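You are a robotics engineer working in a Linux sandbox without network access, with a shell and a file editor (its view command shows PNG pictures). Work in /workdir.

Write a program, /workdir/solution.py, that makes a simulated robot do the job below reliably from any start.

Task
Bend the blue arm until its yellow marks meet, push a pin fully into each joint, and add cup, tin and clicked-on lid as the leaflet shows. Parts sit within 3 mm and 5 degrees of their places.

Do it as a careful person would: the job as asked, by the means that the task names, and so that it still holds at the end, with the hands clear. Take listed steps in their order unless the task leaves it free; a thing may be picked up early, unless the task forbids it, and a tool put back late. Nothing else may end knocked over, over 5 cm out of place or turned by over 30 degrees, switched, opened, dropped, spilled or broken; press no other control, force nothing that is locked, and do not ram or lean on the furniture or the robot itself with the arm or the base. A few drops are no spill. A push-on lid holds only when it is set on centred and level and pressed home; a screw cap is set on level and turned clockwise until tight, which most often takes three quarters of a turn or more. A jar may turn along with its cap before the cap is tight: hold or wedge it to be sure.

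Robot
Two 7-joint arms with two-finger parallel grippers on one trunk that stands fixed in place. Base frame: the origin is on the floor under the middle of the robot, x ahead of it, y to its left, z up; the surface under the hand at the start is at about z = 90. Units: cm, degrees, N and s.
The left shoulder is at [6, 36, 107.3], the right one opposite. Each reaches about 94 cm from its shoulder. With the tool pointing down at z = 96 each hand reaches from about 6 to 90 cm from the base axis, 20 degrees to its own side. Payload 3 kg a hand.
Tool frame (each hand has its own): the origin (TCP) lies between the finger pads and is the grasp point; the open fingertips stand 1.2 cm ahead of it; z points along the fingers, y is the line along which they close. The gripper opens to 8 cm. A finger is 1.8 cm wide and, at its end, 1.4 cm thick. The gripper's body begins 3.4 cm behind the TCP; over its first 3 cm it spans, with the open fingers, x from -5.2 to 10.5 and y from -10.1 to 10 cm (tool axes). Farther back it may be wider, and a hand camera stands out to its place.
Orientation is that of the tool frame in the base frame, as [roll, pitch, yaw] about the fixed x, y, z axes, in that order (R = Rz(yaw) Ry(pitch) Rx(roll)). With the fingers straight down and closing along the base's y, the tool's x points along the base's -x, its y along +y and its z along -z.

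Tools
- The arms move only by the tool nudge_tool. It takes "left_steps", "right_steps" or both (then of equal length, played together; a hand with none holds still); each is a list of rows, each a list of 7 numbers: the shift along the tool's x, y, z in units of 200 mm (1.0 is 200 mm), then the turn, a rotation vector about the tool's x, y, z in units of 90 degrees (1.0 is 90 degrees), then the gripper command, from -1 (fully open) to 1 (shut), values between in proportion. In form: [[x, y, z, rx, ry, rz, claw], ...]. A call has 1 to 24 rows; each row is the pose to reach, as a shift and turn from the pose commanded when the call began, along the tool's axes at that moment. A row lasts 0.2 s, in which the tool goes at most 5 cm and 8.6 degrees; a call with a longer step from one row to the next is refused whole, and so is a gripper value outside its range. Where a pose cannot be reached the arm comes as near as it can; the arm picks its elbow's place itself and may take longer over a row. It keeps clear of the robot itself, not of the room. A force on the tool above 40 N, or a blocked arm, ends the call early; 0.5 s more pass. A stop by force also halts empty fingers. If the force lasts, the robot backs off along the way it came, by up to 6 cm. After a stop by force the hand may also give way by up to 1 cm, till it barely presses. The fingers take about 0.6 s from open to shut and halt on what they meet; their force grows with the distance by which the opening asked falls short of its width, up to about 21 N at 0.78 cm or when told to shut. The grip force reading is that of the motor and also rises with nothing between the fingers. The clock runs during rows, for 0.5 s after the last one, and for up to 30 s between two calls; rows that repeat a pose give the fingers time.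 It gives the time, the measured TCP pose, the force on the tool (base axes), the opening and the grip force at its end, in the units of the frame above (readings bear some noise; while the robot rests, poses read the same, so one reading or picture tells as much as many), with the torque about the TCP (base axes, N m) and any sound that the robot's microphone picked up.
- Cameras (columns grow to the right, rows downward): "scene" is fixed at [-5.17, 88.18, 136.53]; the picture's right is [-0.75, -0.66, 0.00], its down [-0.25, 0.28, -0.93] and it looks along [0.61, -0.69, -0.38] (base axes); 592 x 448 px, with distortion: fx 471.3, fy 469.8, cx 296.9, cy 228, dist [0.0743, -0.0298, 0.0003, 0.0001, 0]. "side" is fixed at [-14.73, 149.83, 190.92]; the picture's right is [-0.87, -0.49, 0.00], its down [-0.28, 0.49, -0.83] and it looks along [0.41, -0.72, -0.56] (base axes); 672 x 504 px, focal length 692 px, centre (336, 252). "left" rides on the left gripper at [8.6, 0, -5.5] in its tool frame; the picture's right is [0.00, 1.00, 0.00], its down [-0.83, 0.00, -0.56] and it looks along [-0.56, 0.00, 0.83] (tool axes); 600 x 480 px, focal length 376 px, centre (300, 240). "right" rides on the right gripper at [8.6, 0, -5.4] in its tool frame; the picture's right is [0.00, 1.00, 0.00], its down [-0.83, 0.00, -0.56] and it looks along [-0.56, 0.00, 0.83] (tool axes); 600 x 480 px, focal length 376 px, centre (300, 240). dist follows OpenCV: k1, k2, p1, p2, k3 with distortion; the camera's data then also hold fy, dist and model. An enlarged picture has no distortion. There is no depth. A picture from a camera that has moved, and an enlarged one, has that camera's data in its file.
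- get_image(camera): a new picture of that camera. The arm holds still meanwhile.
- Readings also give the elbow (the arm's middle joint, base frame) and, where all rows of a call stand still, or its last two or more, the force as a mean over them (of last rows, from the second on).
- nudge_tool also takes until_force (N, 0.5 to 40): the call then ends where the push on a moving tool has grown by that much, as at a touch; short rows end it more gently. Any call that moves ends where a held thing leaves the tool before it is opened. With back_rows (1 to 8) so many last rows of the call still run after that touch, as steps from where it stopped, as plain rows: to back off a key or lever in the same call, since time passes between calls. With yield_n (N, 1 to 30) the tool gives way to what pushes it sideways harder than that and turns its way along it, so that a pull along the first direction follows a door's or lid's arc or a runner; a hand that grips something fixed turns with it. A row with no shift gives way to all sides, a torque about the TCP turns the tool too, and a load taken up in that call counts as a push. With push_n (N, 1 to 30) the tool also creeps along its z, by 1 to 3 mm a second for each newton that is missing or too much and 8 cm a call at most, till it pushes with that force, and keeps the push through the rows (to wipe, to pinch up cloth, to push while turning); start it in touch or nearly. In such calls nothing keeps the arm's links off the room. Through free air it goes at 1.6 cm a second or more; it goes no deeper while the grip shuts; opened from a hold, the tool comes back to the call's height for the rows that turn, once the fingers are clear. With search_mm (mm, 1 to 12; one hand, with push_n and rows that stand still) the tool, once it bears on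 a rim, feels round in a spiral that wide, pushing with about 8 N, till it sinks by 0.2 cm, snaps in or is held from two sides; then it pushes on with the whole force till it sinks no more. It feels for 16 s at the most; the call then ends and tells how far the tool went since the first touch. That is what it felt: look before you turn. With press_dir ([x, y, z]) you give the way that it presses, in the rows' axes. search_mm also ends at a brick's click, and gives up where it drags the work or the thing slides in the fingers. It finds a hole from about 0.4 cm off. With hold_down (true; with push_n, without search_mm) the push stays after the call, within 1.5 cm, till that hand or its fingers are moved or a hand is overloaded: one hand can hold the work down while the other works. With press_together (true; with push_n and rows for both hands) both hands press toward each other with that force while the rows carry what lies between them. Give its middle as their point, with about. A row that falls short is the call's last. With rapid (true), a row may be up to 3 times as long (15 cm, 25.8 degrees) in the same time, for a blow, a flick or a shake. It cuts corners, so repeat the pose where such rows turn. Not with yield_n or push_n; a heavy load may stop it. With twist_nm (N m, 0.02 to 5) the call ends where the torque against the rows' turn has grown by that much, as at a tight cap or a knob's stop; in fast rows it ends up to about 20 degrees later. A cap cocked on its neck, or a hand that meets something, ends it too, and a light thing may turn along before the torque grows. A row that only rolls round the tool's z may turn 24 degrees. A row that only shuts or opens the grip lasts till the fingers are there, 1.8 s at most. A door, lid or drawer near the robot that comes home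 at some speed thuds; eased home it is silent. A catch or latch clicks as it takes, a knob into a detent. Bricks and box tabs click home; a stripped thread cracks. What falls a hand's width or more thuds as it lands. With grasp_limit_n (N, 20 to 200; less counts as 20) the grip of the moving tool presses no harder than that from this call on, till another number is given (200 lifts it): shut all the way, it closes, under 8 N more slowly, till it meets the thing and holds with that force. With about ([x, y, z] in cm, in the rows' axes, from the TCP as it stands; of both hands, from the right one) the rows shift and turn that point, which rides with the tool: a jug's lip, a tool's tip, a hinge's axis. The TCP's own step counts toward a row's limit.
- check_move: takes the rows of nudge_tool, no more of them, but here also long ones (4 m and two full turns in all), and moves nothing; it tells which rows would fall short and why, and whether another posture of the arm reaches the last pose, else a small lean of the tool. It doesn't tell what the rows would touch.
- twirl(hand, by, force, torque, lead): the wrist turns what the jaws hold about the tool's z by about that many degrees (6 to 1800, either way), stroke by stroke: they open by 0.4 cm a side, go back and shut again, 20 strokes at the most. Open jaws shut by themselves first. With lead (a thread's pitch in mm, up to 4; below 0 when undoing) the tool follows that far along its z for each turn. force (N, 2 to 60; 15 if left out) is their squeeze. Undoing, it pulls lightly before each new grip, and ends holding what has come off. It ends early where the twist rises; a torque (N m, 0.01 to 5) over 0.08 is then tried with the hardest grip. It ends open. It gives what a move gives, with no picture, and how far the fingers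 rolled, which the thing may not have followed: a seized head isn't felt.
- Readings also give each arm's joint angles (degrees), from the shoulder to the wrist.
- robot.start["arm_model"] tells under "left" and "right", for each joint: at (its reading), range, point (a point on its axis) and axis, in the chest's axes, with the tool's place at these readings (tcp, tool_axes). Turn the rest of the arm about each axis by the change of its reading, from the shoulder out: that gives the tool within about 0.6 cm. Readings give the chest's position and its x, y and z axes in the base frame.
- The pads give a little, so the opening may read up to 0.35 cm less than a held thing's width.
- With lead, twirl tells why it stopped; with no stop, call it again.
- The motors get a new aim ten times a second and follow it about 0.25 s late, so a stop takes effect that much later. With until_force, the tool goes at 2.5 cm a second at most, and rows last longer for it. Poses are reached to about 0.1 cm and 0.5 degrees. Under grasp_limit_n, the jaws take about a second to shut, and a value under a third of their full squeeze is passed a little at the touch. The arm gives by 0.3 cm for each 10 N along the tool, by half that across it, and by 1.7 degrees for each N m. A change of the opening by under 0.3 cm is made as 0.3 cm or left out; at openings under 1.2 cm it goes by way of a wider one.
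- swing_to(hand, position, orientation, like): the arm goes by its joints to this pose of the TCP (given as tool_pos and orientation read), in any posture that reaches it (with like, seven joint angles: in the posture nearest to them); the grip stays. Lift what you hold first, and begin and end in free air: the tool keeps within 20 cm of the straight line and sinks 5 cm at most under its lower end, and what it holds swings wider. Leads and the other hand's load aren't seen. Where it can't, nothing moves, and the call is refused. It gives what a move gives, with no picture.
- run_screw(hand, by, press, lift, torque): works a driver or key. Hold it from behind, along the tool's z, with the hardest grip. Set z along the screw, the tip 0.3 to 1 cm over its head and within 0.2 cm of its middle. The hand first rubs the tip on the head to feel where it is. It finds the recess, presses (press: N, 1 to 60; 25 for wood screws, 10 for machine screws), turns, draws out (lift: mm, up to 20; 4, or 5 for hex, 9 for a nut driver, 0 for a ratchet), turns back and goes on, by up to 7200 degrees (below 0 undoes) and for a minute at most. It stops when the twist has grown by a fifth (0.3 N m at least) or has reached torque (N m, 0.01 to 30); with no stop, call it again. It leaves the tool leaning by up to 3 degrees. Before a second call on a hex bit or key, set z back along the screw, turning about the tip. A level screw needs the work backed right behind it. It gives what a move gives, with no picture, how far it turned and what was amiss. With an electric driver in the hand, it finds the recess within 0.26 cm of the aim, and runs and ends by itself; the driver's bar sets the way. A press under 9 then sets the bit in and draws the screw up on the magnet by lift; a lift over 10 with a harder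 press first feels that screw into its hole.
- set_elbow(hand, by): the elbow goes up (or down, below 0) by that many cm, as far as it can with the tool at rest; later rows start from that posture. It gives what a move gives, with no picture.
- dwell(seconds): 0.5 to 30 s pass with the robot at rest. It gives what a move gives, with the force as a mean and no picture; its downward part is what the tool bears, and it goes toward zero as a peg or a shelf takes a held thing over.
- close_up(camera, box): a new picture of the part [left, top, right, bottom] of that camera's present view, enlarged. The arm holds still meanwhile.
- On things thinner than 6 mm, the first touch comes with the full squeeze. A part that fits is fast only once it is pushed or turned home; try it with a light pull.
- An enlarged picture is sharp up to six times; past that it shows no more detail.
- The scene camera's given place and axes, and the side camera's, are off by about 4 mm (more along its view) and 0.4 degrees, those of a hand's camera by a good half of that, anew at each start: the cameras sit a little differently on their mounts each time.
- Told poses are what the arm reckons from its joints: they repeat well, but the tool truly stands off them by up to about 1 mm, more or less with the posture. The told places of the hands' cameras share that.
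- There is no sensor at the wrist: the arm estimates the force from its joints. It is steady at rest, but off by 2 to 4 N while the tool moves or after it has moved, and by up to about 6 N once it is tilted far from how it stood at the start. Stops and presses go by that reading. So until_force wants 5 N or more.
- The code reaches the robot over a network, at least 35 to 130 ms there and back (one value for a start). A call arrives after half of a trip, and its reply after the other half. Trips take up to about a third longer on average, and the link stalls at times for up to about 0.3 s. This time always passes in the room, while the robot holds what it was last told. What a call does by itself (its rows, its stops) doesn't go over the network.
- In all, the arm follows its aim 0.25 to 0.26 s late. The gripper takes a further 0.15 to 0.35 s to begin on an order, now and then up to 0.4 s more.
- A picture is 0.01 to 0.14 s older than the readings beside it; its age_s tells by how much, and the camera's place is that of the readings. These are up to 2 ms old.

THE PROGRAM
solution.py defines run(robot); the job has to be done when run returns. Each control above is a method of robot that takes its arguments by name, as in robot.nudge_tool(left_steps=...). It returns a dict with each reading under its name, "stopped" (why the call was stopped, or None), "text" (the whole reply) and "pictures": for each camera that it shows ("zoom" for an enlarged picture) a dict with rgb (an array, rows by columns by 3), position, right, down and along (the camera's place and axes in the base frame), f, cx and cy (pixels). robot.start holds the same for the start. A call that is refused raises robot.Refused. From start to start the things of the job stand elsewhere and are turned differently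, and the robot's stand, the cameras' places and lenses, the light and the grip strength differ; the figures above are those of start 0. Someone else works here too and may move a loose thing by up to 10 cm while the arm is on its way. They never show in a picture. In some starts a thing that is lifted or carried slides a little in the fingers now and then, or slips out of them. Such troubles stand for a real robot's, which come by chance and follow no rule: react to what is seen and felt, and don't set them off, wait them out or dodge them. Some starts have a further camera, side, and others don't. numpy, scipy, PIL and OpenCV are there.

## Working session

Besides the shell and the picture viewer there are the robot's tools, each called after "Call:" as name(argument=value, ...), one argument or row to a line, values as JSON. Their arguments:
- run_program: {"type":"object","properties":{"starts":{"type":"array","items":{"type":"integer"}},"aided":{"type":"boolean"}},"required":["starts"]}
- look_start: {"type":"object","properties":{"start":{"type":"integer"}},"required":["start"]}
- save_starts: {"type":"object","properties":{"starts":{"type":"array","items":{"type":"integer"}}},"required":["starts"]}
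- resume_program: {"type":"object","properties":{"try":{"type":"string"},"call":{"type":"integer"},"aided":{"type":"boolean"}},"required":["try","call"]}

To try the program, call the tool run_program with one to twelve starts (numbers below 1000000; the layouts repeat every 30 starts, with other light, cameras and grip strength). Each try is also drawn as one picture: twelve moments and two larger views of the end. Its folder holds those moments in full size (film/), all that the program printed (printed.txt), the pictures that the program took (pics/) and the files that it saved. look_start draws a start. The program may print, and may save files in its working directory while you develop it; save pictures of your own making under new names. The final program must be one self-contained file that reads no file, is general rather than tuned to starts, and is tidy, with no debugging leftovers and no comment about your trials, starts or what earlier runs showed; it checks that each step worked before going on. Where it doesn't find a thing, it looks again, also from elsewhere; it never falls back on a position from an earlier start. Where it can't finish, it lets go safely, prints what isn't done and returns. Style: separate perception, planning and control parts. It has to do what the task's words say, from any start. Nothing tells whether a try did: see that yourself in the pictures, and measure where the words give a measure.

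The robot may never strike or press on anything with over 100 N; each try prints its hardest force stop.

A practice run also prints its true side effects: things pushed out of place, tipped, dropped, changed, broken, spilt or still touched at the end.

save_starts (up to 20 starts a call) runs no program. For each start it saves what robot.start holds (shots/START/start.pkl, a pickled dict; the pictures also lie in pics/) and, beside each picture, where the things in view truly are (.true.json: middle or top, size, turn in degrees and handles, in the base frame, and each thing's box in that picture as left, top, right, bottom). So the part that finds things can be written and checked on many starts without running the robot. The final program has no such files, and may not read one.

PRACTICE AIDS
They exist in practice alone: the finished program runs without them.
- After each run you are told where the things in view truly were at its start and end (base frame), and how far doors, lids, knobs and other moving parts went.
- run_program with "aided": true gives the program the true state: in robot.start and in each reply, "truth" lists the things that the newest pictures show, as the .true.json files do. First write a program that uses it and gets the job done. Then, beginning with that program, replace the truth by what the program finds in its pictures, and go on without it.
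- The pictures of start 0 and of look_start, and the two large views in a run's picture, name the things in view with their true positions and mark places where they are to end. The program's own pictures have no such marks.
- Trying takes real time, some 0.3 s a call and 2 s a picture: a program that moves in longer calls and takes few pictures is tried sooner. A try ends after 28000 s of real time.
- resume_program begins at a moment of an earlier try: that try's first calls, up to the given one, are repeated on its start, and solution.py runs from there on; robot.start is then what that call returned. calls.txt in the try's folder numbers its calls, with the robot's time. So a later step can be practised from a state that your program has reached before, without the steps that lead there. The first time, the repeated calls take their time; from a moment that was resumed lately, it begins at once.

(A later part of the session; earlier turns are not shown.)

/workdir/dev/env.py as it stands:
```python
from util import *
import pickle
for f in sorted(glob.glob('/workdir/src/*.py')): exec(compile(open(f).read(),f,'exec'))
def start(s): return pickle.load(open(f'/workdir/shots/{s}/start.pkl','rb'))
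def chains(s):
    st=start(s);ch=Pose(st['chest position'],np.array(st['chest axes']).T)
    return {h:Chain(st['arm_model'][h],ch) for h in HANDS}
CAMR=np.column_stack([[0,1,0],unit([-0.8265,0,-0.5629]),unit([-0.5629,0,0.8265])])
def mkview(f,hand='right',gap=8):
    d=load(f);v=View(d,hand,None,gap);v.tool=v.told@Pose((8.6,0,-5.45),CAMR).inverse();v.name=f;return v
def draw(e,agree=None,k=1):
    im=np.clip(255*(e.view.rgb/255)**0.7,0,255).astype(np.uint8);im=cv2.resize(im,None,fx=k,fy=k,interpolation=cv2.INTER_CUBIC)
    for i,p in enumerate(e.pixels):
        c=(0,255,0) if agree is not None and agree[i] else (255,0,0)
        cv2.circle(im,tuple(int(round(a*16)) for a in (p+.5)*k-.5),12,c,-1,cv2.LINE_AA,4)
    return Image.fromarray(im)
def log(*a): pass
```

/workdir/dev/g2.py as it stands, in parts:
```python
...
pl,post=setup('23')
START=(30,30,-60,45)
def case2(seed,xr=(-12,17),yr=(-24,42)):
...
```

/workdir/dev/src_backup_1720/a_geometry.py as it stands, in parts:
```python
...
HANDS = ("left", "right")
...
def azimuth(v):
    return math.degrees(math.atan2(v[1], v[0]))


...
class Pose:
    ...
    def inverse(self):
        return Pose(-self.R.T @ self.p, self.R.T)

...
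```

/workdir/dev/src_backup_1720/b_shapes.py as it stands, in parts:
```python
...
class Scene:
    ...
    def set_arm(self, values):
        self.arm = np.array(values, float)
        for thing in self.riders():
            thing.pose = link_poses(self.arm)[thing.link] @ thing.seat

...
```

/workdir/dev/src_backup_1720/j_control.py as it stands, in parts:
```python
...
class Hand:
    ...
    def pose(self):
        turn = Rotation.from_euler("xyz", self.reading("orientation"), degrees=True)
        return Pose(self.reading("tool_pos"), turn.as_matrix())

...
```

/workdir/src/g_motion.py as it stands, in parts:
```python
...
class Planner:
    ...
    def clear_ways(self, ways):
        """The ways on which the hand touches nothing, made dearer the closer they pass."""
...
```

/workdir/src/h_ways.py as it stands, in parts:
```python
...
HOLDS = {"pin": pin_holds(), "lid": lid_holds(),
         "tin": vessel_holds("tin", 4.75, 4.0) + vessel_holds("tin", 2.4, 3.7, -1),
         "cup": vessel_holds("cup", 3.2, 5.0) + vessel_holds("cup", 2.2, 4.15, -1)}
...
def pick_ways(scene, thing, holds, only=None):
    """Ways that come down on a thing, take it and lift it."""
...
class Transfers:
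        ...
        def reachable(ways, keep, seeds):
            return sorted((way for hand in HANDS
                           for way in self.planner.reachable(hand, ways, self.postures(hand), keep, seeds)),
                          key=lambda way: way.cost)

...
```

```bash
cd /workdir; cat src/g_motion.py src/j_control.py; sed -n 1,239p src/b_shapes.py
```

```text
# --------------------------------------------------------------------------
# Planning: keeping clear of things
# --------------------------------------------------------------------------

# The room that fingers, gripper and arm must keep, and what all of them keep more in a swing.
FINGER_ROOM, GRIPPER_ROOM, ARM_ROOM, SWING_ROOM = 0.12, 0.4, 1.2, 2.0
# How near a joint may come to its limit, and how far it may turn in one swing.
JOINT_ROOM, HOP = 6.0, 45.0


def balls(xs, ys, zs, radius):
    return np.array([(x, y, z, radius) for x in xs for y in ys for z in zs], float)


GRIPPER = np.vstack([
    balls((-1.55, 1.55), np.linspace(-9.7, 9.7, 15), (-3.9,), 0.5),
    balls((0,), np.linspace(-8.2, 8.2, 8), (-6.0, -8.6), 2.15),
    balls((-4.8, -3.3), (-1.25, 1.25), (-4.9, -6.35, -7.8), 0.45),
    [(x, y, -12.0, 1.3) for x, y in circle(3.2, n=10)],
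    balls((-1.0, 1.0), (-7.4, -4.6, 4.6, 7.4), (-12.5,), 2.0), balls((0,), (-9.2, 9.2), (-11.3,), 1.4),
    [(0, 0, -9.0, 3.3), (0, 0, -14.5, 4.5), (8.9, 0, -6.6, 2.1), (6.0, 0, -8.0, 0.9), (4.2, 0, -8.8, 0.9)],
]) + (0, 0, 0, GRIPPER_ROOM)


def finger_balls(gap):
    """Points on both fingers, with the room that they need as radius."""
    sections = ((1.2, 0.41, (0, 0.7, 1.4)), (1.06, 0.75, (0, 0.7, 1.4)), (0.6, 0.88, (0, 1.4)),
                (-0.55, 0.88, (0, 1.45)), (-1.5, 1.0, (0.8, 2.1)), (-2.4, 1.05, (1.0, 2.6)), (-3.4, 1.05, (2.6,)))
    return np.vstack([balls((-half, half), [side * (gap / 2 + y) for y in ys for side in (1, -1)], (z,), FINGER_ROOM)
                      for z, half, ys in sections])


def carried(spheres, places, turns):
    """Spheres of shape (m, 4) or (n, m, 4), put into each of n frames."""
    centres = spheres[..., :3] @ turns.transpose(0, 2, 1) + places[:, None]
    return np.concatenate([centres, np.broadcast_to(spheres[..., 3:], centres.shape[:2] + (1,))], -1)


def clearance(spheres, obstacles, reach=4.0):
    """For each row of spheres, the least distance from the obstacles, up to reach."""
    centres, radii = spheres[..., :3].reshape(-1, 3), spheres[..., 3].reshape(-1)
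    x, y, z = np.ascontiguousarray(centres.T)
    pad = radii + reach
    least = np.full(len(centres), reach)
    for solid, pose in obstacles:
        corners = pose(solid.corners)
        low, high = corners.min(0), corners.max(0)
        near = np.flatnonzero((z - pad < high[2]) & (y - pad < high[1]) & (y + pad > low[1])
                              & (x - pad < high[0]) & (x + pad > low[0]))
        if len(near):
            apart = solid.clearance((centres[near] - pose.p) @ pose.R) - radii[near]
            least[near] = np.minimum(least[near], apart)
    return least.reshape(spheres.shape[:-1]).min(-1)


def above(spheres, height):
    return (spheres[..., 2] - spheres[..., 3]).min(-1) - height


def apart(a, b):
    """The least distance between two sets of spheres, row by row."""
    between = np.linalg.norm(a[..., :, None, :3] - b[..., None, :, :3], axis=-1)
    return (between - a[..., :, None, 3] - b[..., None, :, 3]).min((-1, -2))


class Body:
    """Spheres that cover one of the robot's arms."""

    def __init__(self, chain):
        self.chain = chain
        shoulder, upper, elbow, wrist = chain.points[1:5]
        mirror = np.sign(chain.axes[4] @ (wrist - elbow))
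        ahead, side, tool = mirror * chain.axes[4], mirror * chain.axes[5], chain.home
        motor = tool(Z * -20.7)
        near = [(0, shoulder - 12 * Z, 7), (0, shoulder - 24 * Z, 9), (1, shoulder - 6 * chain.axes[1], 7),
                (1, shoulder + 6 * chain.axes[1], 7)]
        near += [(2, shoulder + (upper - shoulder) * share, 6.5) for share in (0.3, 0.55, 0.8)]
        middle = [(2, elbow + chain.axes[3] * out, 6.3) for out in (-5, 5)]
        middle += [(4, wrist - ahead * back + side * out, radius)
                   for back, out, radius in ((30, 0, 6.2), (22, 1.5, 6.0), (15, 6, 4.3))]
        far = [(4, wrist - 8 * ahead + 8.5 * side, 4.0), (4, wrist + 8 * side, 5.8), (4, wrist + 3 * side, 5.4),
               (5, wrist - side, 4.8), (5, (wrist + motor) / 2 - tool.z, 5.4), (5, motor - 3.5 * tool.z, 5.0),
               (5, motor + tool.z, 4.8)]
        hand = [(6, tool(centre), radius) for centre, radius in (
            ((0, 0, -1), 4.5), ((0, -7, -7), 4.5), ((0, 7, -7), 4.5), ((-1, 0, -8), 5), ((8.5, 0, -7), 2.6),
            ((0, -6.5, -12), 3.2), ((0, 6.5, -12), 3.2))]
        parts = near + middle + far + hand
        self.links = np.array([link for link, _, _ in parts])
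        self.spheres = np.array([(*centre, radius) for _, centre, radius in parts])
        self.near, self.middle, self.far = np.cumsum([len(near), len(middle), len(far)])

    def at(self, q):
        """The spheres, the tool's places and the tool's axes for joint angles of shape (n, 7)."""
        R, p = self.chain.frames(q)
        spheres = np.tile(self.spheres, (len(q), 1, 1))
        spheres[..., :3] = np.einsum("nmab,mb->nma", R[:, self.links], self.spheres[:, :3]) + p[:, self.links]
        return spheres, p[:, 6] + R[:, 6] @ self.chain.home.p, R[:, 6] @ self.chain.home.R


class Step:
    """One pose of a way, with the fingers' gap, the load, and what is to be kept clear of there.

    The gripper and the arm keep clear of the obstacles and of the touched solids, the fingers of
    the obstacles only. The load's spheres are given in the tool's frame.
    """

    def __init__(self, pose, gap, obstacles, touched=(), load=None, room=0.0):
        self.pose, self.gap, self.load, self.room = pose, gap, load, room
        self.obstacles, self.touched = obstacles, touched


class Way:
    """Steps for a hand to go through in straight lines. The first and last lie in free air."""

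    def __init__(self, steps, cost, choice=None, group=None, thing=None, hold=None, goal=None):
        self.steps, self.cost, self.choice, self.group = steps, cost, choice, group
        self.thing, self.hold, self.goal = thing, hold, goal
        self.hand = self.joints = None

    @property
    def poses(self):
        return [step.pose for step in self.steps]

    def with_room(self, share, leeway=0.0):
        """This way, asking for only a share of the extra room that its ends keep, less some leeway."""
        for step in self.steps:
            step.room = share * step.room - leeway
        return self


class Planner:
    """Chooses among ways, and finds postures and swings for them."""

    def __init__(self, start):
        chest = Pose(start["chest position"], np.array(start["chest axes"], float).T)
        self.chains = {hand: Chain(start["arm_model"][hand], chest) for hand in HANDS}
        self.bodies = {hand: Body(self.chains[hand]) for hand in HANDS}
        self.stands = np.array([(*picture["position"], 8.0) for name, picture in start["pictures"].items()
                                if name not in HANDS]).reshape(-1, 4)
        self.floor = TABLE
        self.random = np.random.default_rng(0)

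    def hand_slack(self, steps):
        """For steps among the same obstacles: the room to spare, and that from the table."""
        places = np.array([step.pose.p for step in steps])
        turns = np.array([step.pose.R for step in steps])
        outlines = {gap: finger_balls(gap) for gap in {step.gap for step in steps}}
        fingers = np.array([outlines[step.gap] for step in steps])
        if steps[0].load is not None:
            fingers = np.concatenate([fingers, [step.load for step in steps]], 1)
        fingers, gripper = carried(fingers, places, turns), carried(GRIPPER, places, turns)
        first = steps[0]
        slack = np.minimum(clearance(fingers, first.obstacles),
                           clearance(gripper, list(first.obstacles) + list(first.touched)))
        slack = np.minimum(slack, above(gripper, self.floor))
        return slack - first.room, above(fingers, self.floor) - first.room

    def arm_slack(self, hand, q, postures, obstacles):
        """The room that the arm's links have to spare from the things, the table and the robot."""
        body = self.bodies[hand]
        spheres = body.at(q)[0]
        links = spheres[:, body.near:body.far]
        other = np.vstack([self.bodies[OTHER[hand]].at(postures[OTHER[hand]][None])[0][0], self.stands])
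        return np.min([clearance(links, obstacles, 6.0) - ARM_ROOM, above(links, self.floor) - ARM_ROOM,
                       links[..., 0].min(1) + 14, apart(spheres[:, body.near:], other) - 3,
                       apart(spheres[:, body.middle:], spheres[:, :body.near]) - 1,
                       apart(spheres[:, body.far:], spheres[:, body.near:body.middle]) + 1], 0)

    def clear_ways(self, ways):
        """The ways on which the hand touches nothing, made dearer the closer they pass."""
        least = np.full(len(ways), 1.5)
        left = np.arange(len(ways))
        for k in np.argsort([step.room for step in ways[0].steps], kind="stable") if ways else ():
            if len(left):
                slack, height = self.hand_slack([ways[i].steps[k] for i in left])
                least[left] = np.minimum(least[left], slack + ways[0].steps[k].room / 2)
                left = left[(slack > 0) & (height > 0)]
        for i in left:
            ways[i].cost += 1.5 * (1.5 - least[i]) ** 2
        return [ways[i] for i in left]

    def track(self, hand, ways, q, postures, lenient=False):
        """What it costs the arm to go through each way from its posture q; inf where it cannot."""
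        chain = self.chains[hand]
        least_room, least_slack, rounds = (JOINT_ROOM / 3, -ARM_ROOM / 3, 8) if lenient else (JOINT_ROOM, 0.0, 4)
        room, slack, bend = chain.room(q), np.full(len(q), 4.0), np.full(len(q), 20.0)
        for k, step in enumerate(ways[0].steps):
            live = np.flatnonzero((room > least_room) & (slack > least_slack))
            if len(live):
                poses = [ways[i].steps[k].pose for i in live]
                q[live], reached = chain.solve(np.array([pose.p for pose in poses]),
                                               np.array([pose.R for pose in poses]), q[live], rounds)
                room[live] = np.minimum(room[live], np.where(reached, chain.room(q[live]), 0))
                solids = list(step.obstacles) + list(step.touched)
                slack[live] = np.minimum(slack[live], self.arm_slack(hand, q[live], postures, solids) - step.room)
                bend[live] = np.minimum(bend[live], chain.wrist_bend(q[live]))
        cost = 3 * np.maximum(0, 1 - room / 30) ** 2 + 2 * (1 - slack / 4) ** 2 + 1.5 * (1 - bend / 20) ** 2
        return np.where((room > least_room) & (slack > least_slack), cost, np.inf)

    def reachable(self, hand, ways, postures, keep=10, seeds=8):
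        """Copies of the cheapest clear ways of each group that a hand can take, with a posture for each."""
        chain, now = self.chains[hand], postures[hand]
        groups = {}
        for way in sorted(ways, key=lambda way: way.cost):
            group = groups.setdefault(way.group, [])
            if len(group) < keep and chain.within_reach(way.poses):
                group.append(way)
        tried = [way for group in groups.values() for way in group for _ in range(seeds)]
        if not tried:
            return []
        q = chain.at + self.random.normal(size=(len(tried), 7)) * (40, 20, 40, 20, 60, 30, 0)
        q[:, 6] = self.random.uniform(chain.low[6], chain.high[6], len(q))
        q[::seeds] = now
        q, reached = chain.solve(np.array([way.steps[0].pose.p for way in tried]),
                                 np.array([way.steps[0].pose.R for way in tried]),
                                 np.clip(q, chain.low + 5, chain.high - 5), 30)
        costs = self.track(hand, tried, q.copy(), postures) + 0.004 * np.linalg.norm(q - now, axis=1)
        costs = np.where(reached, costs, np.inf).reshape(-1, seeds)
        found = []
        for row, best in enumerate(costs.argmin(1)):
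            if np.isfinite(costs[row, best]):
                way = copy.copy(tried[row * seeds])
                way.hand, way.joints, way.cost = hand, q[row * seeds + best], way.cost + costs[row, best]
                found.append(way)
        return sorted(found, key=lambda way: way.cost)

    def still_open(self, hand, way, postures):
        """Whether a way can be taken from the posture that the arm has now, with less to spare than was planned."""
        log("   open", bool(self.clear_ways([copy.copy(way.with_room(0.0, 0.0))])), self.track(hand, [way], postures[hand][None].copy(), postures)[0])
        return bool(self.clear_ways([way.with_room(0.0, 0.08)])) and np.isfinite(
            self.track(hand, [way], postures[hand][None].copy(), postures, lenient=True)[0])

    def swing_slack(self, hand, q, postures, step):
        _, places, turns = self.bodies[hand].at(q)
        outline = [GRIPPER, finger_balls(step.gap)] + ([] if step.load is None else [step.load])
        spheres = carried(np.vstack(outline), places, turns)
        over_table = places[:, 0] - (-np.inf if step.load is None else AREA_X[0])
        return np.min([clearance(spheres, step.obstacles), above(spheres, self.floor), over_table,
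                       self.arm_slack(hand, q, postures, step.obstacles)], 0)

    def route(self, hand, goal, postures, step, roundabout=False):
        """Postures that lead to the goal by straight joint moves through free air, or None."""
        chain, start = self.chains[hand], postures[hand]
        ends = self.swing_slack(hand, np.array([start, goal]), postures, step)

        def free(a, b):
            q = np.linspace(a, b, 2 + int(np.abs(b - a).max() / 2.5))
            wanted = np.min([np.full(len(q), SWING_ROOM + 1.0)] + [
                slack - 0.4 + 0.04 * np.abs(q - end).max(1) for slack, end in zip(ends, (start, goal))], 0)
            return (self.swing_slack(hand, q, postures, step) > wanted).all()

        trees = [[[start]], [[goal]]]
        paths = [[start, goal]] if not roundabout and free(start, goal) else []
        for attempt in range(0 if paths else 500):
            if len(paths) >= 4 or (paths and attempt > 80):
                break
            centre = start + (goal - start) * self.random.uniform()
            via = np.clip(centre + self.random.normal(size=7) * min(45, 12 + 0.4 * attempt),
                          chain.low + 20, chain.high - 20)
            if self.swing_slack(hand, via[None], postures, step)[0] > SWING_ROOM + 1.0:
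                nearest = [min(tree, key=lambda path: np.linalg.norm(path[-1] - via)) for tree in trees]
                joined = [free(path[-1], via) for path in nearest]
                if all(joined):
                    paths.append(nearest[0] + [via] + nearest[1][::-1])
                elif any(joined):
                    trees[joined.index(True)].append(nearest[joined.index(True)] + [via])
        if not paths:
            return None
        path = min(paths, key=lambda path: np.linalg.norm(np.diff(path, axis=0), axis=1).sum())
        hops, i = [], 0
        while i < len(path) - 1:
< truncated lines 274-381 >
....linspace(asked, asked + more, 2 + int(abs(more) / 2.5))[1:]
            arc = [hinge @ Pose(R=spin(Z * turn)) @ hinge.inverse() @ start for turn in turns]
            stopped = self.follow(arc + arc[-1:])
            asked, gone = asked + more, (azimuth(hinge.inverse()(self.pose.p)) - first + 180) % 360 - 180
            if stopped:
                break
        return gone

    def feel_in(self, way):
        """Press lightly along a direction, and feel round for the hole that lies there."""
        self.follow([self.aim] * 2, push_n=10.0, search_mm=6.0, press_dir=(way @ self.aim.R).tolist())
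        self.aim = self.pose

    def set_gap(self, gap):
        if gap != self.opening:
            self.opening = gap
            self.follow([self.aim] * 3)

    def swing(self, pose, joints):
        before = self.joints  # dev
        reply = self.call("swing_to", hand=self.name, position=pose.p.tolist(), orientation=euler_of(pose.R),
                          like=joints.tolist())
        log("   swing", self.name, before, joints, self.joints, "off", np.abs(self.joints - joints).max(), reply["t"], reply["text"].splitlines()[0][:150] if not reply["text"].startswith("t:") else "")
        self.aim = self.pose if reply["stopped"] else pose
        if reply["stopped"]:
            raise Contact(f"a swing was stopped: {reply['stopped']}")

    def picture(self, box=None):
        if box is None:
            shot = self.call("get_image", camera=self.name)["pictures"][self.name]
        else:
            shot = self.call("close_up", camera=self.name, box=[float(edge) for edge in box])["pictures"]["zoom"]
        return View(shot, self.name, self.pose, self.gap)


class Mover:
    """Takes one hand at a time to where its next way begins, while the other one waits aside."""

    def __init__(self, robot):
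        self.readings = dict(robot.start)
        self.hands = {name: Hand(robot, name, self.readings) for name in HANDS}
        self.planner = Planner(robot.start)
        self.rests = {name: Pose((34, 52 * SIDE[name], 130), axes(-Z, -X)) for name in HANDS}
        self.parked = {name: chain.solve(self.rests[name].p[None], self.rests[name].R[None], chain.at[None])[0][0]
                       for name, chain in self.planner.chains.items()}

    def postures(self, name):
        """The posture of this arm, and that in which the other one will wait."""
        return {name: self.hands[name].joints, OTHER[name]: self.parked[OTHER[name]]}

    def cheapest(self, batches, names=HANDS, keep=24, seeds=8):
        """Among batches of ways, the cheapest clear one that a hand can take, or None."""
        ways = [way for batch in batches for way in self.planner.clear_ways(batch)]
        found = [way for name in names for way in self.planner.reachable(name, ways, self.postures(name), keep, seeds)]
        return min(found, key=lambda way: way.cost, default=None)

    def swing(self, name, joints, step):
        hand, chain = self.hands[name], self.planner.chains[name]
        for attempt in range(3):
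            route = self.planner.route(name, joints, {n: self.hands[n].joints for n in HANDS}, step, attempt > 0)
            if route is None:
                raise Setback("no free route")
            try:
                for q in route[:-1]:
                    hand.swing(chain.tool(q), q)
                return hand.swing(step.pose, joints)
            except Refusal:
                continue
        raise Setback("the swings were refused")

    def park(self, name, obstacles):
        hand = self.hands[name]
        if hand.aim.distance(self.rests[name])[0] > 1:
            self.swing(name, self.parked[name], Step(self.rests[name], hand.gap, obstacles))

    def begin(self, way):
        """Bring the way's hand to its first pose."""
        first = way.steps[0]
        self.park(OTHER[way.hand], first.obstacles)
        self.swing(way.hand, way.joints, first)
        return self.hands[way.hand]


# --------------------------------------------------------------------------
# Shapes of the parts and of the robot's hand
# --------------------------------------------------------------------------

BLUE = (-0.5, -0.5, 1.0)
NOT_BLUE = (0.5, 0.5, -1.0)
HOLE = (0.0, 0.0, -1.0)
DARK = (-0.33, -0.33, -0.33)
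METAL = (0.0, 0.0, 0.0)
RED = (1.0, -0.5, -0.5)
ORANGE = (1.0, 0.0, -1.0)

# The blue arm, drawn with its marks together. Its frame stands on the table under the turret's
# axis, x runs along the three level joints, and the arm reaches toward -y.
JOINTS = ("turret", "shoulder", "elbow", "wrist")
# How far a pinned level joint gives under a load.
PLAY = 3.9
JOINT_RANGES = ((-45, 60), (-30, 45), (-90, 15), (-45, 75))
PLATE = (-9.0, 8.5, -17.5, 9.0)
PLATE_TOP, BASE_TOP, TURRET_TOP = 0.75, 3.8, 5.0
SHOULDER = vec(0, 10.5)
ELBOW = 17 * polar(110)
WRIST = 14 * polar(235)
FRONT = (-2.15, -0.38)
BACK = (-0.13, 1.9)
WRIST_RING = vec(-1.25, -6.7, 0.58)
CUP_RING = vec(-5.8, -13.5, 1.35)
# For each joint: the link that has the mouth of its pin's hole, the mouth, and the way in.
HOLES = (
    (1, np.append(5.52 * polar(121.9), TURRET_TOP), -Z),
    (2, np.append(FRONT[0], 1.9 * polar(80)), X),
    (2, np.append(FRONT[0], ELBOW + 1.9 * polar(70)), X),
    (4, np.append(FRONT[0], 1.9 * polar(90)), X),
)


def blue_arm_links():
    """Solids and decals of base, turret, upper arm, forearm and wrist, each in its own frame."""
    def face_mark(degrees, inner, outer, centre, x):
        return Decal(at_x(dash(degrees, inner, outer, 0.36, centre), x), -X, NOT_BLUE)

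    def top_mark(inner, outer, z):
        return Decal(at_z(dash(195, inner, outer, 0.36), z), Z, NOT_BLUE)

    def cap(centre):
        return Decal(at_x(circle(0.86, centre, 20), FRONT[0] - 0.09), -X, NOT_BLUE)

    def hole(joint):
        _, mouth, way = HOLES[joint]
        return Decal(Pose(mouth, axes_along(way))(at_z(circle(0.33, n=12), 0)), -way, HOLE)

    def motor(centre):
        return slab_x(circle(2.3, centre, 16), BACK[1], 3.5)

    origin, r = vec(0, 0), 1.25
    plate = [(x, y, r) for x in (PLATE[0] + r, PLATE[1] - r) for y in (PLATE[2] + r, PLATE[3] - r)]
    c, s = polar(235)
    cover = rectangle(4.15, 10.3, 3.0, 4.5) @ vec((c, s), (s, -c))
    base = [slab_z(rounded(plate, 16), 0, PLATE_TOP, DARK), drum(PLATE_TOP, BASE_TOP, 7.47, BLUE),
            top_mark(6.67, 7.43, BASE_TOP), drum(PLATE_TOP, CUP_RING[2], 2.42, centre=CUP_RING[:2], n=16)]
    turret = [drum(BASE_TOP, TURRET_TOP, 6.58, BLUE),
              slab_x(rounded([(*SHOULDER, 3.57), (-2.9, TURRET_TOP, 0.1), (2.9, TURRET_TOP, 0.1)]), *BACK, BLUE),
              motor(SHOULDER), top_mark(5.36, 6.56, TURRET_TOP), hole(0),
              face_mark(10, 2.85, 3.52, SHOULDER, BACK[0])]
    upper = [slab_x(rounded([(0, 0, 2.8), (*ELBOW, 2.56)]), *FRONT, BLUE), cap(origin), cap(ELBOW), hole(1), hole(2),
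             face_mark(10, 1.78, 2.62, origin, FRONT[0]), face_mark(125, 1.57, 2.41, ELBOW, FRONT[0])]
    forearm = [slab_x(rounded([(0, 0, 3.28), (*WRIST, 3.18)]), *BACK, BLUE), slab_x(cover, 0.3, 1.6, BLUE),
               motor(origin), motor(WRIST),
               face_mark(125, 2.54, 3.17, origin, BACK[0]), face_mark(40, 2.51, 3.12, WRIST, BACK[0])]
    wrist = [slab_x(rounded([(0, 0, 2.51), (-3.18, 0, 0.99)]), *FRONT, BLUE), cap(origin), hole(3),
             face_mark(40, 1.56, 2.41, origin, FRONT[0]),
             drum(-WRIST_RING[2], WRIST_RING[2], 2.56, METAL, True, WRIST_RING[:2], 24)]
    return base, turret, upper, forearm, wrist


LINKS = blue_arm_links()


def link_poses(values):
    """Frames of the five links for values (x, y, z, yaw, and the four joint angles)."""
    poses = [Pose(values[:3], spin(Z * values[3]))]
    for pivot, axis, angle in zip((vec(0, 0), SHOULDER, ELBOW, WRIST), (Z, X, X, X), values[4:8]):
        poses.append(poses[-1] @ Pose(np.append(0, pivot), spin(axis * angle)))
    return poses


def with_angle(values, joint, angle):
    values = np.array(values, float)
    values[4 + joint] = angle
    return values


def ring_offset(values):
    """How far the wrist's ring stands from where it is with all marks together."""
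    straight = np.append(values[:4], np.zeros(4))
    return np.linalg.norm(link_poses(values)[4](WRIST_RING) - link_poses(straight)[4](WRIST_RING))


def blue_arm(values, links=5):
    return [(item, pose) for items, pose in zip(LINKS[:links], link_poses(values)) for item in items]


# A pin's frame lies in the middle of its head, with z toward the tip. Tin, lid and cup have
# their frames in the middle of the foot, with z up.
HEAD_RADIUS, HEAD_HALF, SHAFT_RADIUS, PIN_TIP = 0.8, 0.9, 0.3, 4.5
SHAFT = PIN_TIP - HEAD_HALF
TIN_FLANGE, TIN_TOP, LID_FOOT, LID_TOP, CUP_TOP = 4.08, 7.0, 6.2, 3.4, 5.25
PIN_HEAD = lathe(((-HEAD_HALF, 0.65), (-0.855, 0.755), (-0.75, HEAD_RADIUS), (HEAD_HALF, HEAD_RADIUS)), RED, n=24)
SHAFT_PROFILE = ((HEAD_HALF, SHAFT_RADIUS), (PIN_TIP - 0.18, SHAFT_RADIUS), (PIN_TIP, 0.18))
PARTS = {
    "pin": [PIN_HEAD, lathe(SHAFT_PROFILE, METAL, n=12)],
    "tin": [lathe(((0, 1.7), (TIN_FLANGE, 2.0)), METAL), drum(TIN_FLANGE, 4.35, 2.35, METAL, n=32),
            drum(4.35, TIN_TOP, 2.0, METAL, n=32), Decal(at_z(circle(1.9, n=32), TIN_TOP), Z, DARK)],
    "lid": [drum(0, 1.22, 2.35, METAL, True, n=32), lathe(((1.22, 2.35), (2.0, 0.88))),
            lathe(((2.0, 0.88), (LID_TOP - 0.12, 0.88), (LID_TOP, 0.76)), METAL, n=24),
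            Decal(at_z(circle(2.03, n=32), 0), -Z, METAL)],
    "cup": [lathe(((0, 1.78), (CUP_TOP, 2.54)), ORANGE)],
}
# The parts in the detail that a close look shows, and that tells how they are tilted.
CLOSE_PARTS = dict(PARTS, cup=[lathe(((0, 1.68), (0.06, 1.82), (0.2, 1.88), (CUP_TOP, 2.555)), ORANGE)],
                   pin=[PIN_HEAD, lathe(SHAFT_PROFILE, METAL, True, n=12),
                        Decal(at_z(circle(HEAD_RADIUS, n=24), HEAD_HALF), Z, METAL)])
# Spheres along each part's axis, as (z, radius), that stand for it while it is carried.
BULK = {"pin": ((-0.3, 0.9), (0.3, 0.9), (1.6, 0.4), (2.4, 0.4), (3.3, 0.4), (4.2, 0.4)),
        "tin": ((1.4, 2.0), (4.2, 2.4), (5.6, 2.2)), "lid": ((1.0, 2.4), (2.6, 1.1)),
        "cup": ((1.5, 2.2), (4.0, 2.7))}

HOLDER = box(-8.5, 8.5, -2.5, 2.5, 0, 4, DARK)
# The leaflet's frame lies in the middle of its lower edge, with x leading behind it.
LEAFLET_WIDTH, LEAFLET_RISE = 42.0, vec(13.5, 0, 26.5)
LEAFLET = Solid([at_z(rectangle(-1, 20, -23, 23), 0), at_z(rectangle(12.5, 15.5, -23, 23), 27)])


def frame_on(place, axis):
    """A frame for a round thing, with x up where the thing lies."""
    return Pose(place, axes(axis, X if abs(axis[2]) > 0.75 else Z))


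class Thing:
    """A part. One that fills a slot rides on a link of the blue arm; one that has fallen may lie any way up."""

    def __init__(self, kind, pose):
        self.kind, self.pose = kind, pose
        self.slot = self.link = self.seat = None
        self.sure, self.fallen, self.sightings = True, False, []

    def placed(self, pose=None):
        return [(item, pose or self.pose) for item in PARTS[self.kind]]

    def solids(self, pose):
        return [(item, pose) for item in PARTS[self.kind] if isinstance(item, Solid)]

    def skin(self):
        return corners_of(self.placed())[::5]

    def bulk(self):
        return np.array([(*self.pose(Z * z), radius) for z, radius in BULK[self.kind]])

    @property
    def middle(self):
        return self.bulk()[:, :3].mean(0)


class Scene:
    """What is known of the things on the table."""

    def __init__(self):
        self.arm = None
        self.things = []
        self.furniture = {}

    def loose(self, kind):
        return [thing for thing in self.things if thing.kind == kind and thing.link is None]

    def riders(self):
        return [thing for thing in self.things if thing.link is not None]

    def filler(self, slot):
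        return next((thing for thing in self.things if thing.slot == slot), None)

    def attach(self, thing, pose, slot, link):
        thing.pose, thing.slot, thing.link = pose, slot, link
        thing.seat = link_poses(self.arm)[link].inverse() @ pose

    def lose(self, thing, guess):
        thing.pose, thing.slot, thing.link, thing.sure, thing.fallen = guess, None, None, False, True

    def set_arm(self, values):
        self.arm = np.array(values, float)
        for thing in self.riders():
            thing.pose = link_poses(self.arm)[thing.link] @ thing.seat

    def floor_at(self, spot):
        """The height of the table, or of the blue arm's plate, under a spot."""
        x, y, _ = link_poses(self.arm)[0].inverse()(spot)
        return TABLE + PLATE_TOP * (PLATE[0] < x < PLATE[1] and PLATE[2] < y < PLATE[3])

    def assembly(self, arm, links=5, without=()):
        """The first links of the blue arm with the parts that ride on them, for given values."""
        frames = link_poses(arm)
        return blue_arm(arm, links) + [part for thing in self.riders() if thing.link < links and thing not in without
                                       for part in thing.placed(frames[thing.link] @ thing.seat)]

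    def solids(self, without=(), arm=None, links=5):
        """All placed solids but those of some things, with the blue arm as it is or as given."""
        placed = self.assembly(self.arm if arm is None else arm, links, without) + list(self.furniture.values())
        placed += [part for thing in self.things if thing.link is None and thing not in without
                   for part in thing.placed()]
        return [(item, pose) for item, pose in placed if isinstance(item, Solid)]


# Where a hand's camera is meant to sit in the tool's frame.
CAMERA = Pose((8.6, 0, -5.45), axes(vec(-0.563, 0, 0.826), Y))
# A finger's pad in the tool's x and z: the centre and radius of its rounded corners, and where it begins.
PAD_CORNER, PAD_ROUND, PAD_BACK, PAD_THICKNESS = vec(0.41, 0, 0.73), 0.47, -0.55, 1.42


def fingertip(way):
    """The point of the shut fingers that leads when they move along a direction in the tool's frame."""
    return PAD_CORNER * (np.sign(way[0].round(3)), 0, 1) + PAD_ROUND * unit(way * (1, 0, 1))


def finger_solids(gap, margin=0.0):
    """The two fingers in the tool's frame."""
    x, _, z = PAD_CORNER
    pad = rounded([(side * u, v, radius + margin) for side in (1, -1)
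                   for u, v, radius in ((x, z, PAD_ROUND), (x + PAD_ROUND - 0.02, PAD_BACK + 0.02, 0.02))], 24)
    solids = []
    for sign in (1, -1):
        def section(half, inner, outer, z):
            span = sorted((sign * (gap / 2 + inner - margin), sign * (gap / 2 + outer + margin)))
            return at_z(rectangle(-half - margin, half + margin, *span), z)
        faces = [np.insert(pad, 1, sign * (gap / 2 + y), 1) for y in (-margin / 3, PAD_THICKNESS + margin)]
        solids += [Solid(faces, METAL),
                   Solid([section(1.0, 0.8, 1.6, PAD_BACK + 0.1), section(1.1, 1.0, 2.8, -2.4)]),
                   Solid([section(1.1, 1.0, 2.8, -2.4), section(1.1, 1.0, 2.8, -3.6)])]
    return solids
```

```bash
cd /workdir; cat dev/x6.py dev/x9.py dev/g2.py dev/ld.py; cat src/f_kinematics.py; ls runs | tail -20
```

```text
from g2 import *
import re
seeds=[int(l.split()[0]) for f in ('dev/x5_0.txt','dev/x5_1.txt') for l in open(f) if 'early inf' in l]
for seed in sorted(seeds)[:70]:
    sc,t=case2(seed);r=(t.pose(Z*1.8)-sc.arm[:3])[:2].round(0)
    if r[0]<9: continue
    L=sc.furniture['leaflet'][1]
    txt=f"{seed} {sc.arm[:2]} {r} {azimuth(t.pose.z):.0f} Lx {L.inverse()(t.middle)[:2].round(0)}"
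    for ang in (START,(0,30,-60,45),(-40,30,-60,45),(0,0,0,0)):
        sc.set_arm(np.append(sc.arm[:4],ang))
        w=pl.clear_ways(pick_ways(sc,t,HOLDS['pin']));txt+=f" | {len(w)} {[len(pl.reachable(h,w,post(h),24,6)) for h in HANDS]}"
    print(txt,flush=True)
from g2 import *
def real_like(sc,t):
    L=sc.furniture['leaflet'][1];m=t.pose(Z*1.8);l=L.inverse()(m)
    return np.hypot(max(0,-l[0]),max(0,abs(l[1])-21))>5.5 and clearance(np.array([[*m,0]]),[sc.furniture['holder']])>2.3
seeds=sorted(int(l.split()[0]) for f in ('dev/x5_0.txt','dev/x5_1.txt') for l in open(f) if 'late inf' in l)
seeds=[s for s in seeds if real_like(*case2(s))]
if __name__=='__main__':
  print(len(seeds))
  for seed in seeds[int(sys.argv[1])::2]:
    sc,t=case2(seed);posed(sc);tr=Transfers(pl,sc,post);rng=np.random.default_rng(seed)
    txt=f"{seed} {sc.arm[:2]} {(t.pose(Z*1.8)-sc.arm[:3])[:2].round(0)} {azimuth(t.pose.z):.0f}";t0=time.time();ok=False
    for k in range(4):
        w=tr.shove(t)
        if not w: txt+=f' none{tr.stats}';break
        txt+=f' {w.hand[0]}{w.choice[:2].round(0)}{tr.stats}'
        if tr.stats[0]<0: break
        for j in range(9):
            p=frame_on(t.pose.p+w.choice+np.append(rng.normal(size=2)*0.7,0),spin(Z*rng.normal()*15)@t.pose.z)
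            with supposed(t,p): good=clearance(t.bulk(),sc.solids([t]))>0
            if good: break
        t.pose=p
        if tr.picks([t],HOLDS['pin']): ok=True;break
    print(txt,'OK' if ok else 'FAIL','%.0fs'%(time.time()-t0),flush=True)
from ld import *
np.set_printoptions(precision=1,suppress=True,linewidth=200)
pl,post=setup('23')
START=(30,30,-60,45)
def case2(seed,xr=(-12,17),yr=(-24,42)):
    rng=np.random.default_rng(seed)
    sc=Scene();b=vec(rng.choice([58.5,63.5]),rng.choice([-26.5,-16.5,-1.5,-1.5,3.5,3.5,8.5,8.5,13.5,13.5,18.5,23.5]),90)
    sc.arm=vec(*b,0,*START)
    sc.furniture['holder']=(HOLDER,Pose(b+vec(-3.5,22.5,0),spin(Z*90)))
    while True:
        L=Pose(b+vec(rng.uniform(10,21),rng.uniform(12,30),0),spin(Z*rng.uniform(-9,19)))
        if clearance(np.array([(*L(Y*y+Z),1.0) for y in range(-23,24,2)]),sc.solids())>0.5: break
    sc.furniture['leaflet']=(LEAFLET,L)
    while True:
        t=rpin(rng,sc,xr,yr)
        if L.inverse()(t.middle)[0]<0 or abs(L.inverse()(t.middle)[1])>26:
            if clearance(t.bulk(),sc.solids())>0.05: break
    sc.things.append(t)
    return sc,t
def posed(sc,pins=3):
    sc.set_arm(np.append(sc.arm[:4],np.zeros(4)))
    for s in SLOTS[:pins]:
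        if not sc.filler(s):
            g=slot_goal(sc,s);p=Thing('pin',g.pose);sc.things.append(p);sc.attach(p,g.pose,s,g.link)
def best(p): return min([w.cost for w in p.values()],default=np.inf)
from gen import *
def load_scene(f):
    d=pickle.load(open(f,'rb'));sc=Scene();sc.arm=d['arm']
    for k,p,R,slot,link,sure,fallen in d['things']:
        t=Thing(k,Pose(p,R));t.sure,t.fallen=sure,fallen;sc.things.append(t)
        if link is not None: sc.attach(t,t.pose,slot,link)
    for k,(p,R) in d['furniture'].items(): sc.furniture[k]=({'holder':HOLDER,'leaflet':LEAFLET}[k],Pose(p,R))
    return sc


# --------------------------------------------------------------------------
# Planning: the robot's kinematics
# --------------------------------------------------------------------------


class Chain:
    """One of the robot's arms, from the model that the robot tells at the start."""

    def __init__(self, model, chest):
        self.at = np.array(model["at"], float)
        self.low, self.high = np.array(model["range"], float).T
        self.points = chest(model["point"])
        self.axes = unit(np.array(model["axis"], float) @ chest.R.T)
        tool_axes = Rotation.from_matrix(np.array(model["tool_axes"], float).T).as_matrix()
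        self.home = chest @ Pose(model["tcp"], tool_axes)
        self.cross = np.array([np.cross(np.eye(3), a) for a in self.axes])
        self.square = self.cross @ self.cross

    def frames(self, q):
        """For joint angles of shape (n, 7): how each link has turned and shifted from the model's."""
        angle = np.radians(q - self.at)[..., None, None]
        turns = np.eye(3) + np.sin(angle) * self.cross + (1 - np.cos(angle)) * self.square
        shifts = self.points - np.einsum("njab,jb->nja", turns, self.points)
        for j in range(1, 7):
            shifts[:, j] = shifts[:, j - 1] + np.einsum("nab,nb->na", turns[:, j - 1], shifts[:, j])
            turns[:, j] = turns[:, j - 1] @ turns[:, j]
        return turns, shifts

    def tool(self, q):
        turns, shifts = self.frames(np.atleast_2d(q))
        return Pose(shifts[0, 6], turns[0, 6]) @ self.home

    def within_reach(self, poses):
        """Whether the arm is long enough for all of some tool poses. Its wrist may stand anywhere round the tool."""
        shoulder, elbow, wrist = self.points[[1, 3, 4]]
        x, y, z = np.array([(shoulder - pose.p) @ pose.R for pose in poses]).T
        u, v, w = self.home.inverse()(wrist)
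        span = np.hypot(np.hypot(x, y) - math.hypot(u, v), z - w).max()
        return span < math.dist(shoulder, elbow) + math.dist(elbow, wrist)

    def room(self, q):
        """Degrees to the nearest joint limit."""
        return np.minimum(q - self.low, self.high - q).min(-1)

    def wrist_bend(self, q):
        """Degrees by which the tool's axis stands off the forearm's; near zero the wrist has to spin to follow."""
        turns = self.frames(q)[0]
        cosine = ((turns[:, 4] @ self.axes[4]) * (turns[:, 6] @ self.axes[6])).sum(1)
        return np.degrees(np.arccos(np.abs(cosine).clip(0, 1)))

    def solve(self, places, turns, seeds, steps=40):
        """Joint angles for a batch of tool poses, kept off the limits, and which were reached."""
        q = np.array(seeds, float)
        for step in range(steps + 1):
            R, p = self.frames(q)
            tip = p[:, 6] + R[:, 6] @ self.home.p
            twist = Rotation.from_matrix(turns @ (R[:, 6] @ self.home.R).transpose(0, 2, 1)).as_rotvec()
            error = np.hstack([places - tip, 30 * twist])
            if step == steps:
                return q, np.linalg.norm(error, axis=1) < 0.15
            ways = np.einsum("njab,jb->nja", R, self.axes)
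            arms = tip[:, None] - p - np.einsum("njab,jb->nja", R, self.points)
            J = np.concatenate([np.cross(ways, arms), 30 * ways], 2)
            inverse = J @ np.linalg.inv(J.transpose(0, 2, 1) @ J + 2.0 * np.eye(6))
            away = np.exp((self.low - q) / 15) - np.exp((q - self.high) / 15)
            away *= 0.4 * (step < steps - 8)
            change = away + np.einsum("njk,nk->nj", inverse, error - np.einsum("njk,nj->nk", J, away))
            change = np.degrees(change)
            change *= np.minimum(1, 25 / np.maximum(np.abs(change).max(1, keepdims=True), 1e-9))
            q = np.clip(q + change, self.low + 1, self.high - 1)
053_start90
053_start92
053_start93
053_start94
053_start95
053_start96
053_start97
053_start98
054_start75
054_start77
055_start75
055_start93
056_start18
056_start19
056_start20
056_start21
056_start22
056_start23
058_start19
058_start23
```

```bash
cd /workdir/dev; pkill -f x9.py; cat gen.py | head -40; cat > x10.py <<'E'
from g2 import *
seeds=[int(l.split()[0]) for f in ('dev/x9_0.txt','dev/x9_1.txt') for l in open(f) if 'FAIL' in l]
for seed in sorted(seeds):
    sc,t=case2(seed);r=(t.pose(Z*1.8)-sc.arm[:3])[:2].round(0)
    L=sc.furniture['leaflet'][1]
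    txt=f"{seed} {sc.arm[:2]} {r} {azimuth(t.pose.z):.0f} Lx {L.inverse()(t.middle)[:2].round(0)}"
    for ang in (START,(0,30,-60,45),(0,0,-60,45),(-40,30,-60,45),(0,0,0,0)):
        sc.set_arm(np.append(sc.arm[:4],ang))
        w=pl.clear_ways(pick_ways(sc,t,HOLDS['pin']));txt+=f" | {len(w)} {[len(pl.reachable(h,w,post(h),24,6)) for h in HANDS]}"
    print(txt,flush=True)
E
timeout 500 python3 x10.py
```

```text
from env import *
import time
os.chdir('/workdir')
def layout(rng,pins=4,vessels=True):
    sc=Scene();b=vec(rng.choice([58.5,63.5]),rng.choice([-1.5,3.5,8.5,13.5,18.5,23.5]),90)
    sc.arm=vec(*b,0,30,30,-60,45)
    sc.furniture['holder']=(HOLDER,Pose(b+vec(-3.5,22.5,0),spin(Z*90)))
    R=spin(Z*rng.uniform(-9,14));c=b+vec(rng.uniform(19,31),rng.uniform(15,30),0)
    sc.furniture['leaflet']=(LEAFLET,Pose(c-R@X*9.6,R))
    for k in ('tin','lid','cup') if vessels else ():
        while True:
            p=b+vec(rng.uniform(-25,10),rng.uniform(-58,-28),0)
            if p[1]>-59 and all(np.linalg.norm(p-t.pose.p)>8 for t in sc.things): break
        sc.things.append(Thing(k,frame_on(p,Z)))
    for i in range(pins): sc.things.append(rpin(rng,sc))
    return sc
def rpin(rng,sc,xr=(-26,12),yr=(-24,42)):
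    while True:
        u=heading(rng.uniform(0,360));c=sc.arm[:3]+vec(rng.uniform(*xr),rng.uniform(*yr),0.8)
        t=Thing('pin',frame_on(c-1.8*u,u))
        if clearance(t.bulk(),sc.solids())>0 and all(np.linalg.norm(c-o.middle)>5 for o in sc.things): return t
def setup(s='1'):
    pl=Planner(start(s));D=np.diag([-1.,1,-1]);park={}
    for h in HANDS:
        c=pl.chains[h];P=Pose((34,52*SIDE[h],130),D);park[h]=c.solve(P.p[None],P.R[None],c.at[None],40)[0][0]
    return pl,(lambda h:park)
4 [63.5 23.5] [17.  0.] -76 Lx [  4. -29.] | 0 [0, 0] | 8 [0, 0] | 8 [0, 0] | 8 [0, 0] | 8 [0, 0]
82 [63.5 23.5] [15. -9.] 147 Lx [-12. -22.] | 6 [0, 0] | 97 [0, 0] | 99 [0, 0] | 143 [16, 0] | 96 [0, 0]
85 [ 63.5 -26.5] [11. -9.] -43 Lx [ -6. -29.] | 0 [0, 0] | 1 [0, 0] | 1 [0, 0] | 2 [0, 0] | 1 [0, 0]
91 [63.5 -1.5] [14. -5.] -59 Lx [ -5. -32.] | 0 [0, 0] | 44 [0, 0] | 70 [0, 0] | 84 [0, 1] | 41 [0, 0]
101 [58.5 23.5] [16. -9.] 131 Lx [ -2. -35.] | 9 [0, 0] | 105 [0, 0] | 111 [0, 0] | 134 [26, 0] | 100 [0, 0]
129 [63.5  3.5] [15. -5.] 129 Lx [ -7. -32.] | 14 [0, 0] | 65 [0, 0] | 80 [0, 0] | 95 [0, 0] | 62 [0, 0]
158 [58.5 23.5] [17. -1.] -92 Lx [ -5. -23.] | 12 [0, 0] | 15 [0, 0] | 14 [0, 0] | 14 [11, 0] | 12 [0, 0]
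215 [63.5 18.5] [13. -2.] -151 Lx [ -6. -32.] | 9 [0, 0] | 30 [2, 0] | 42 [0, 0] | 52 [8, 0] | 23 [0, 0]
218 [63.5 23.5] [ 16. -12.] 63 Lx [ -7. -38.] | 0 [0, 0] | 83 [0, 0] | 110 [0, 0] | 182 [5, 9] | 89 [0, 0]
224 [63.5  8.5] [15. -6.] 86 Lx [  5. -28.] | 0 [0, 0] | 0 [0, 0] | 4 [0, 0] | 12 [0, 4] | 0 [0, 0]
225 [63.5  8.5] [14.  2.] -124 Lx [  1. -28.] | 0 [0, 0] | 0 [0, 0] | 0 [0, 0] | 0 [0, 0] | 0 [0, 0]
232 [63.5  8.5] [11. -2.] 97 Lx [ -6. -24.] | 0 [0, 0] | 0 [0, 0] | 0 [0, 0] | 0 [0, 0] | 0 [0, 0]
248 [63.5  8.5] [14. -3.] 8 Lx [ -8. -14.] | 0 [0, 0] | 8 [0, 0] | 6 [0, 0] | 13 [0, 0] | 6 [0, 0]
261 [58.5  3.5] [10. -2.] -88 Lx [ -4. -30.] | 0 [0, 0] | 22 [0, 1] | 12 [0, 0] | 22 [10, 0] | 12 [0, 0]
282 [63.5  8.5] [ 10. -12.] -66 Lx [ -8. -36.] | 0 [0, 0] | 0 [0, 0] | 0 [0, 0] | 0 [0, 0] | 0 [0, 0]
316 [58.5 23.5] [11.  1.] 39 Lx [ -2. -28.] | 0 [0, 0] | 0 [0, 0] | 0 [0, 0] | 0 [0, 0] | 0 [0, 0]
319 [63.5 -1.5] [11. -3.] -113 Lx [ -9. -20.] | 0 [0, 0] | 0 [0, 0] | 0 [0, 0] | 0 [0, 0] | 0 [0, 0]
463 [63.5 18.5] [13. -6.] -148 Lx [ -7. -22.] | 0 [0, 0] | 2 [0, 0] | 4 [0, 0] | 6 [0, 0] | 2 [0, 0]
493 [63.5 18.5] [12. -8.] 32 Lx [-12. -31.] | 1 [0, 0] | 8 [0, 0] | 9 [0, 0] | 9 [2, 0] | 8 [0, 0]
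```

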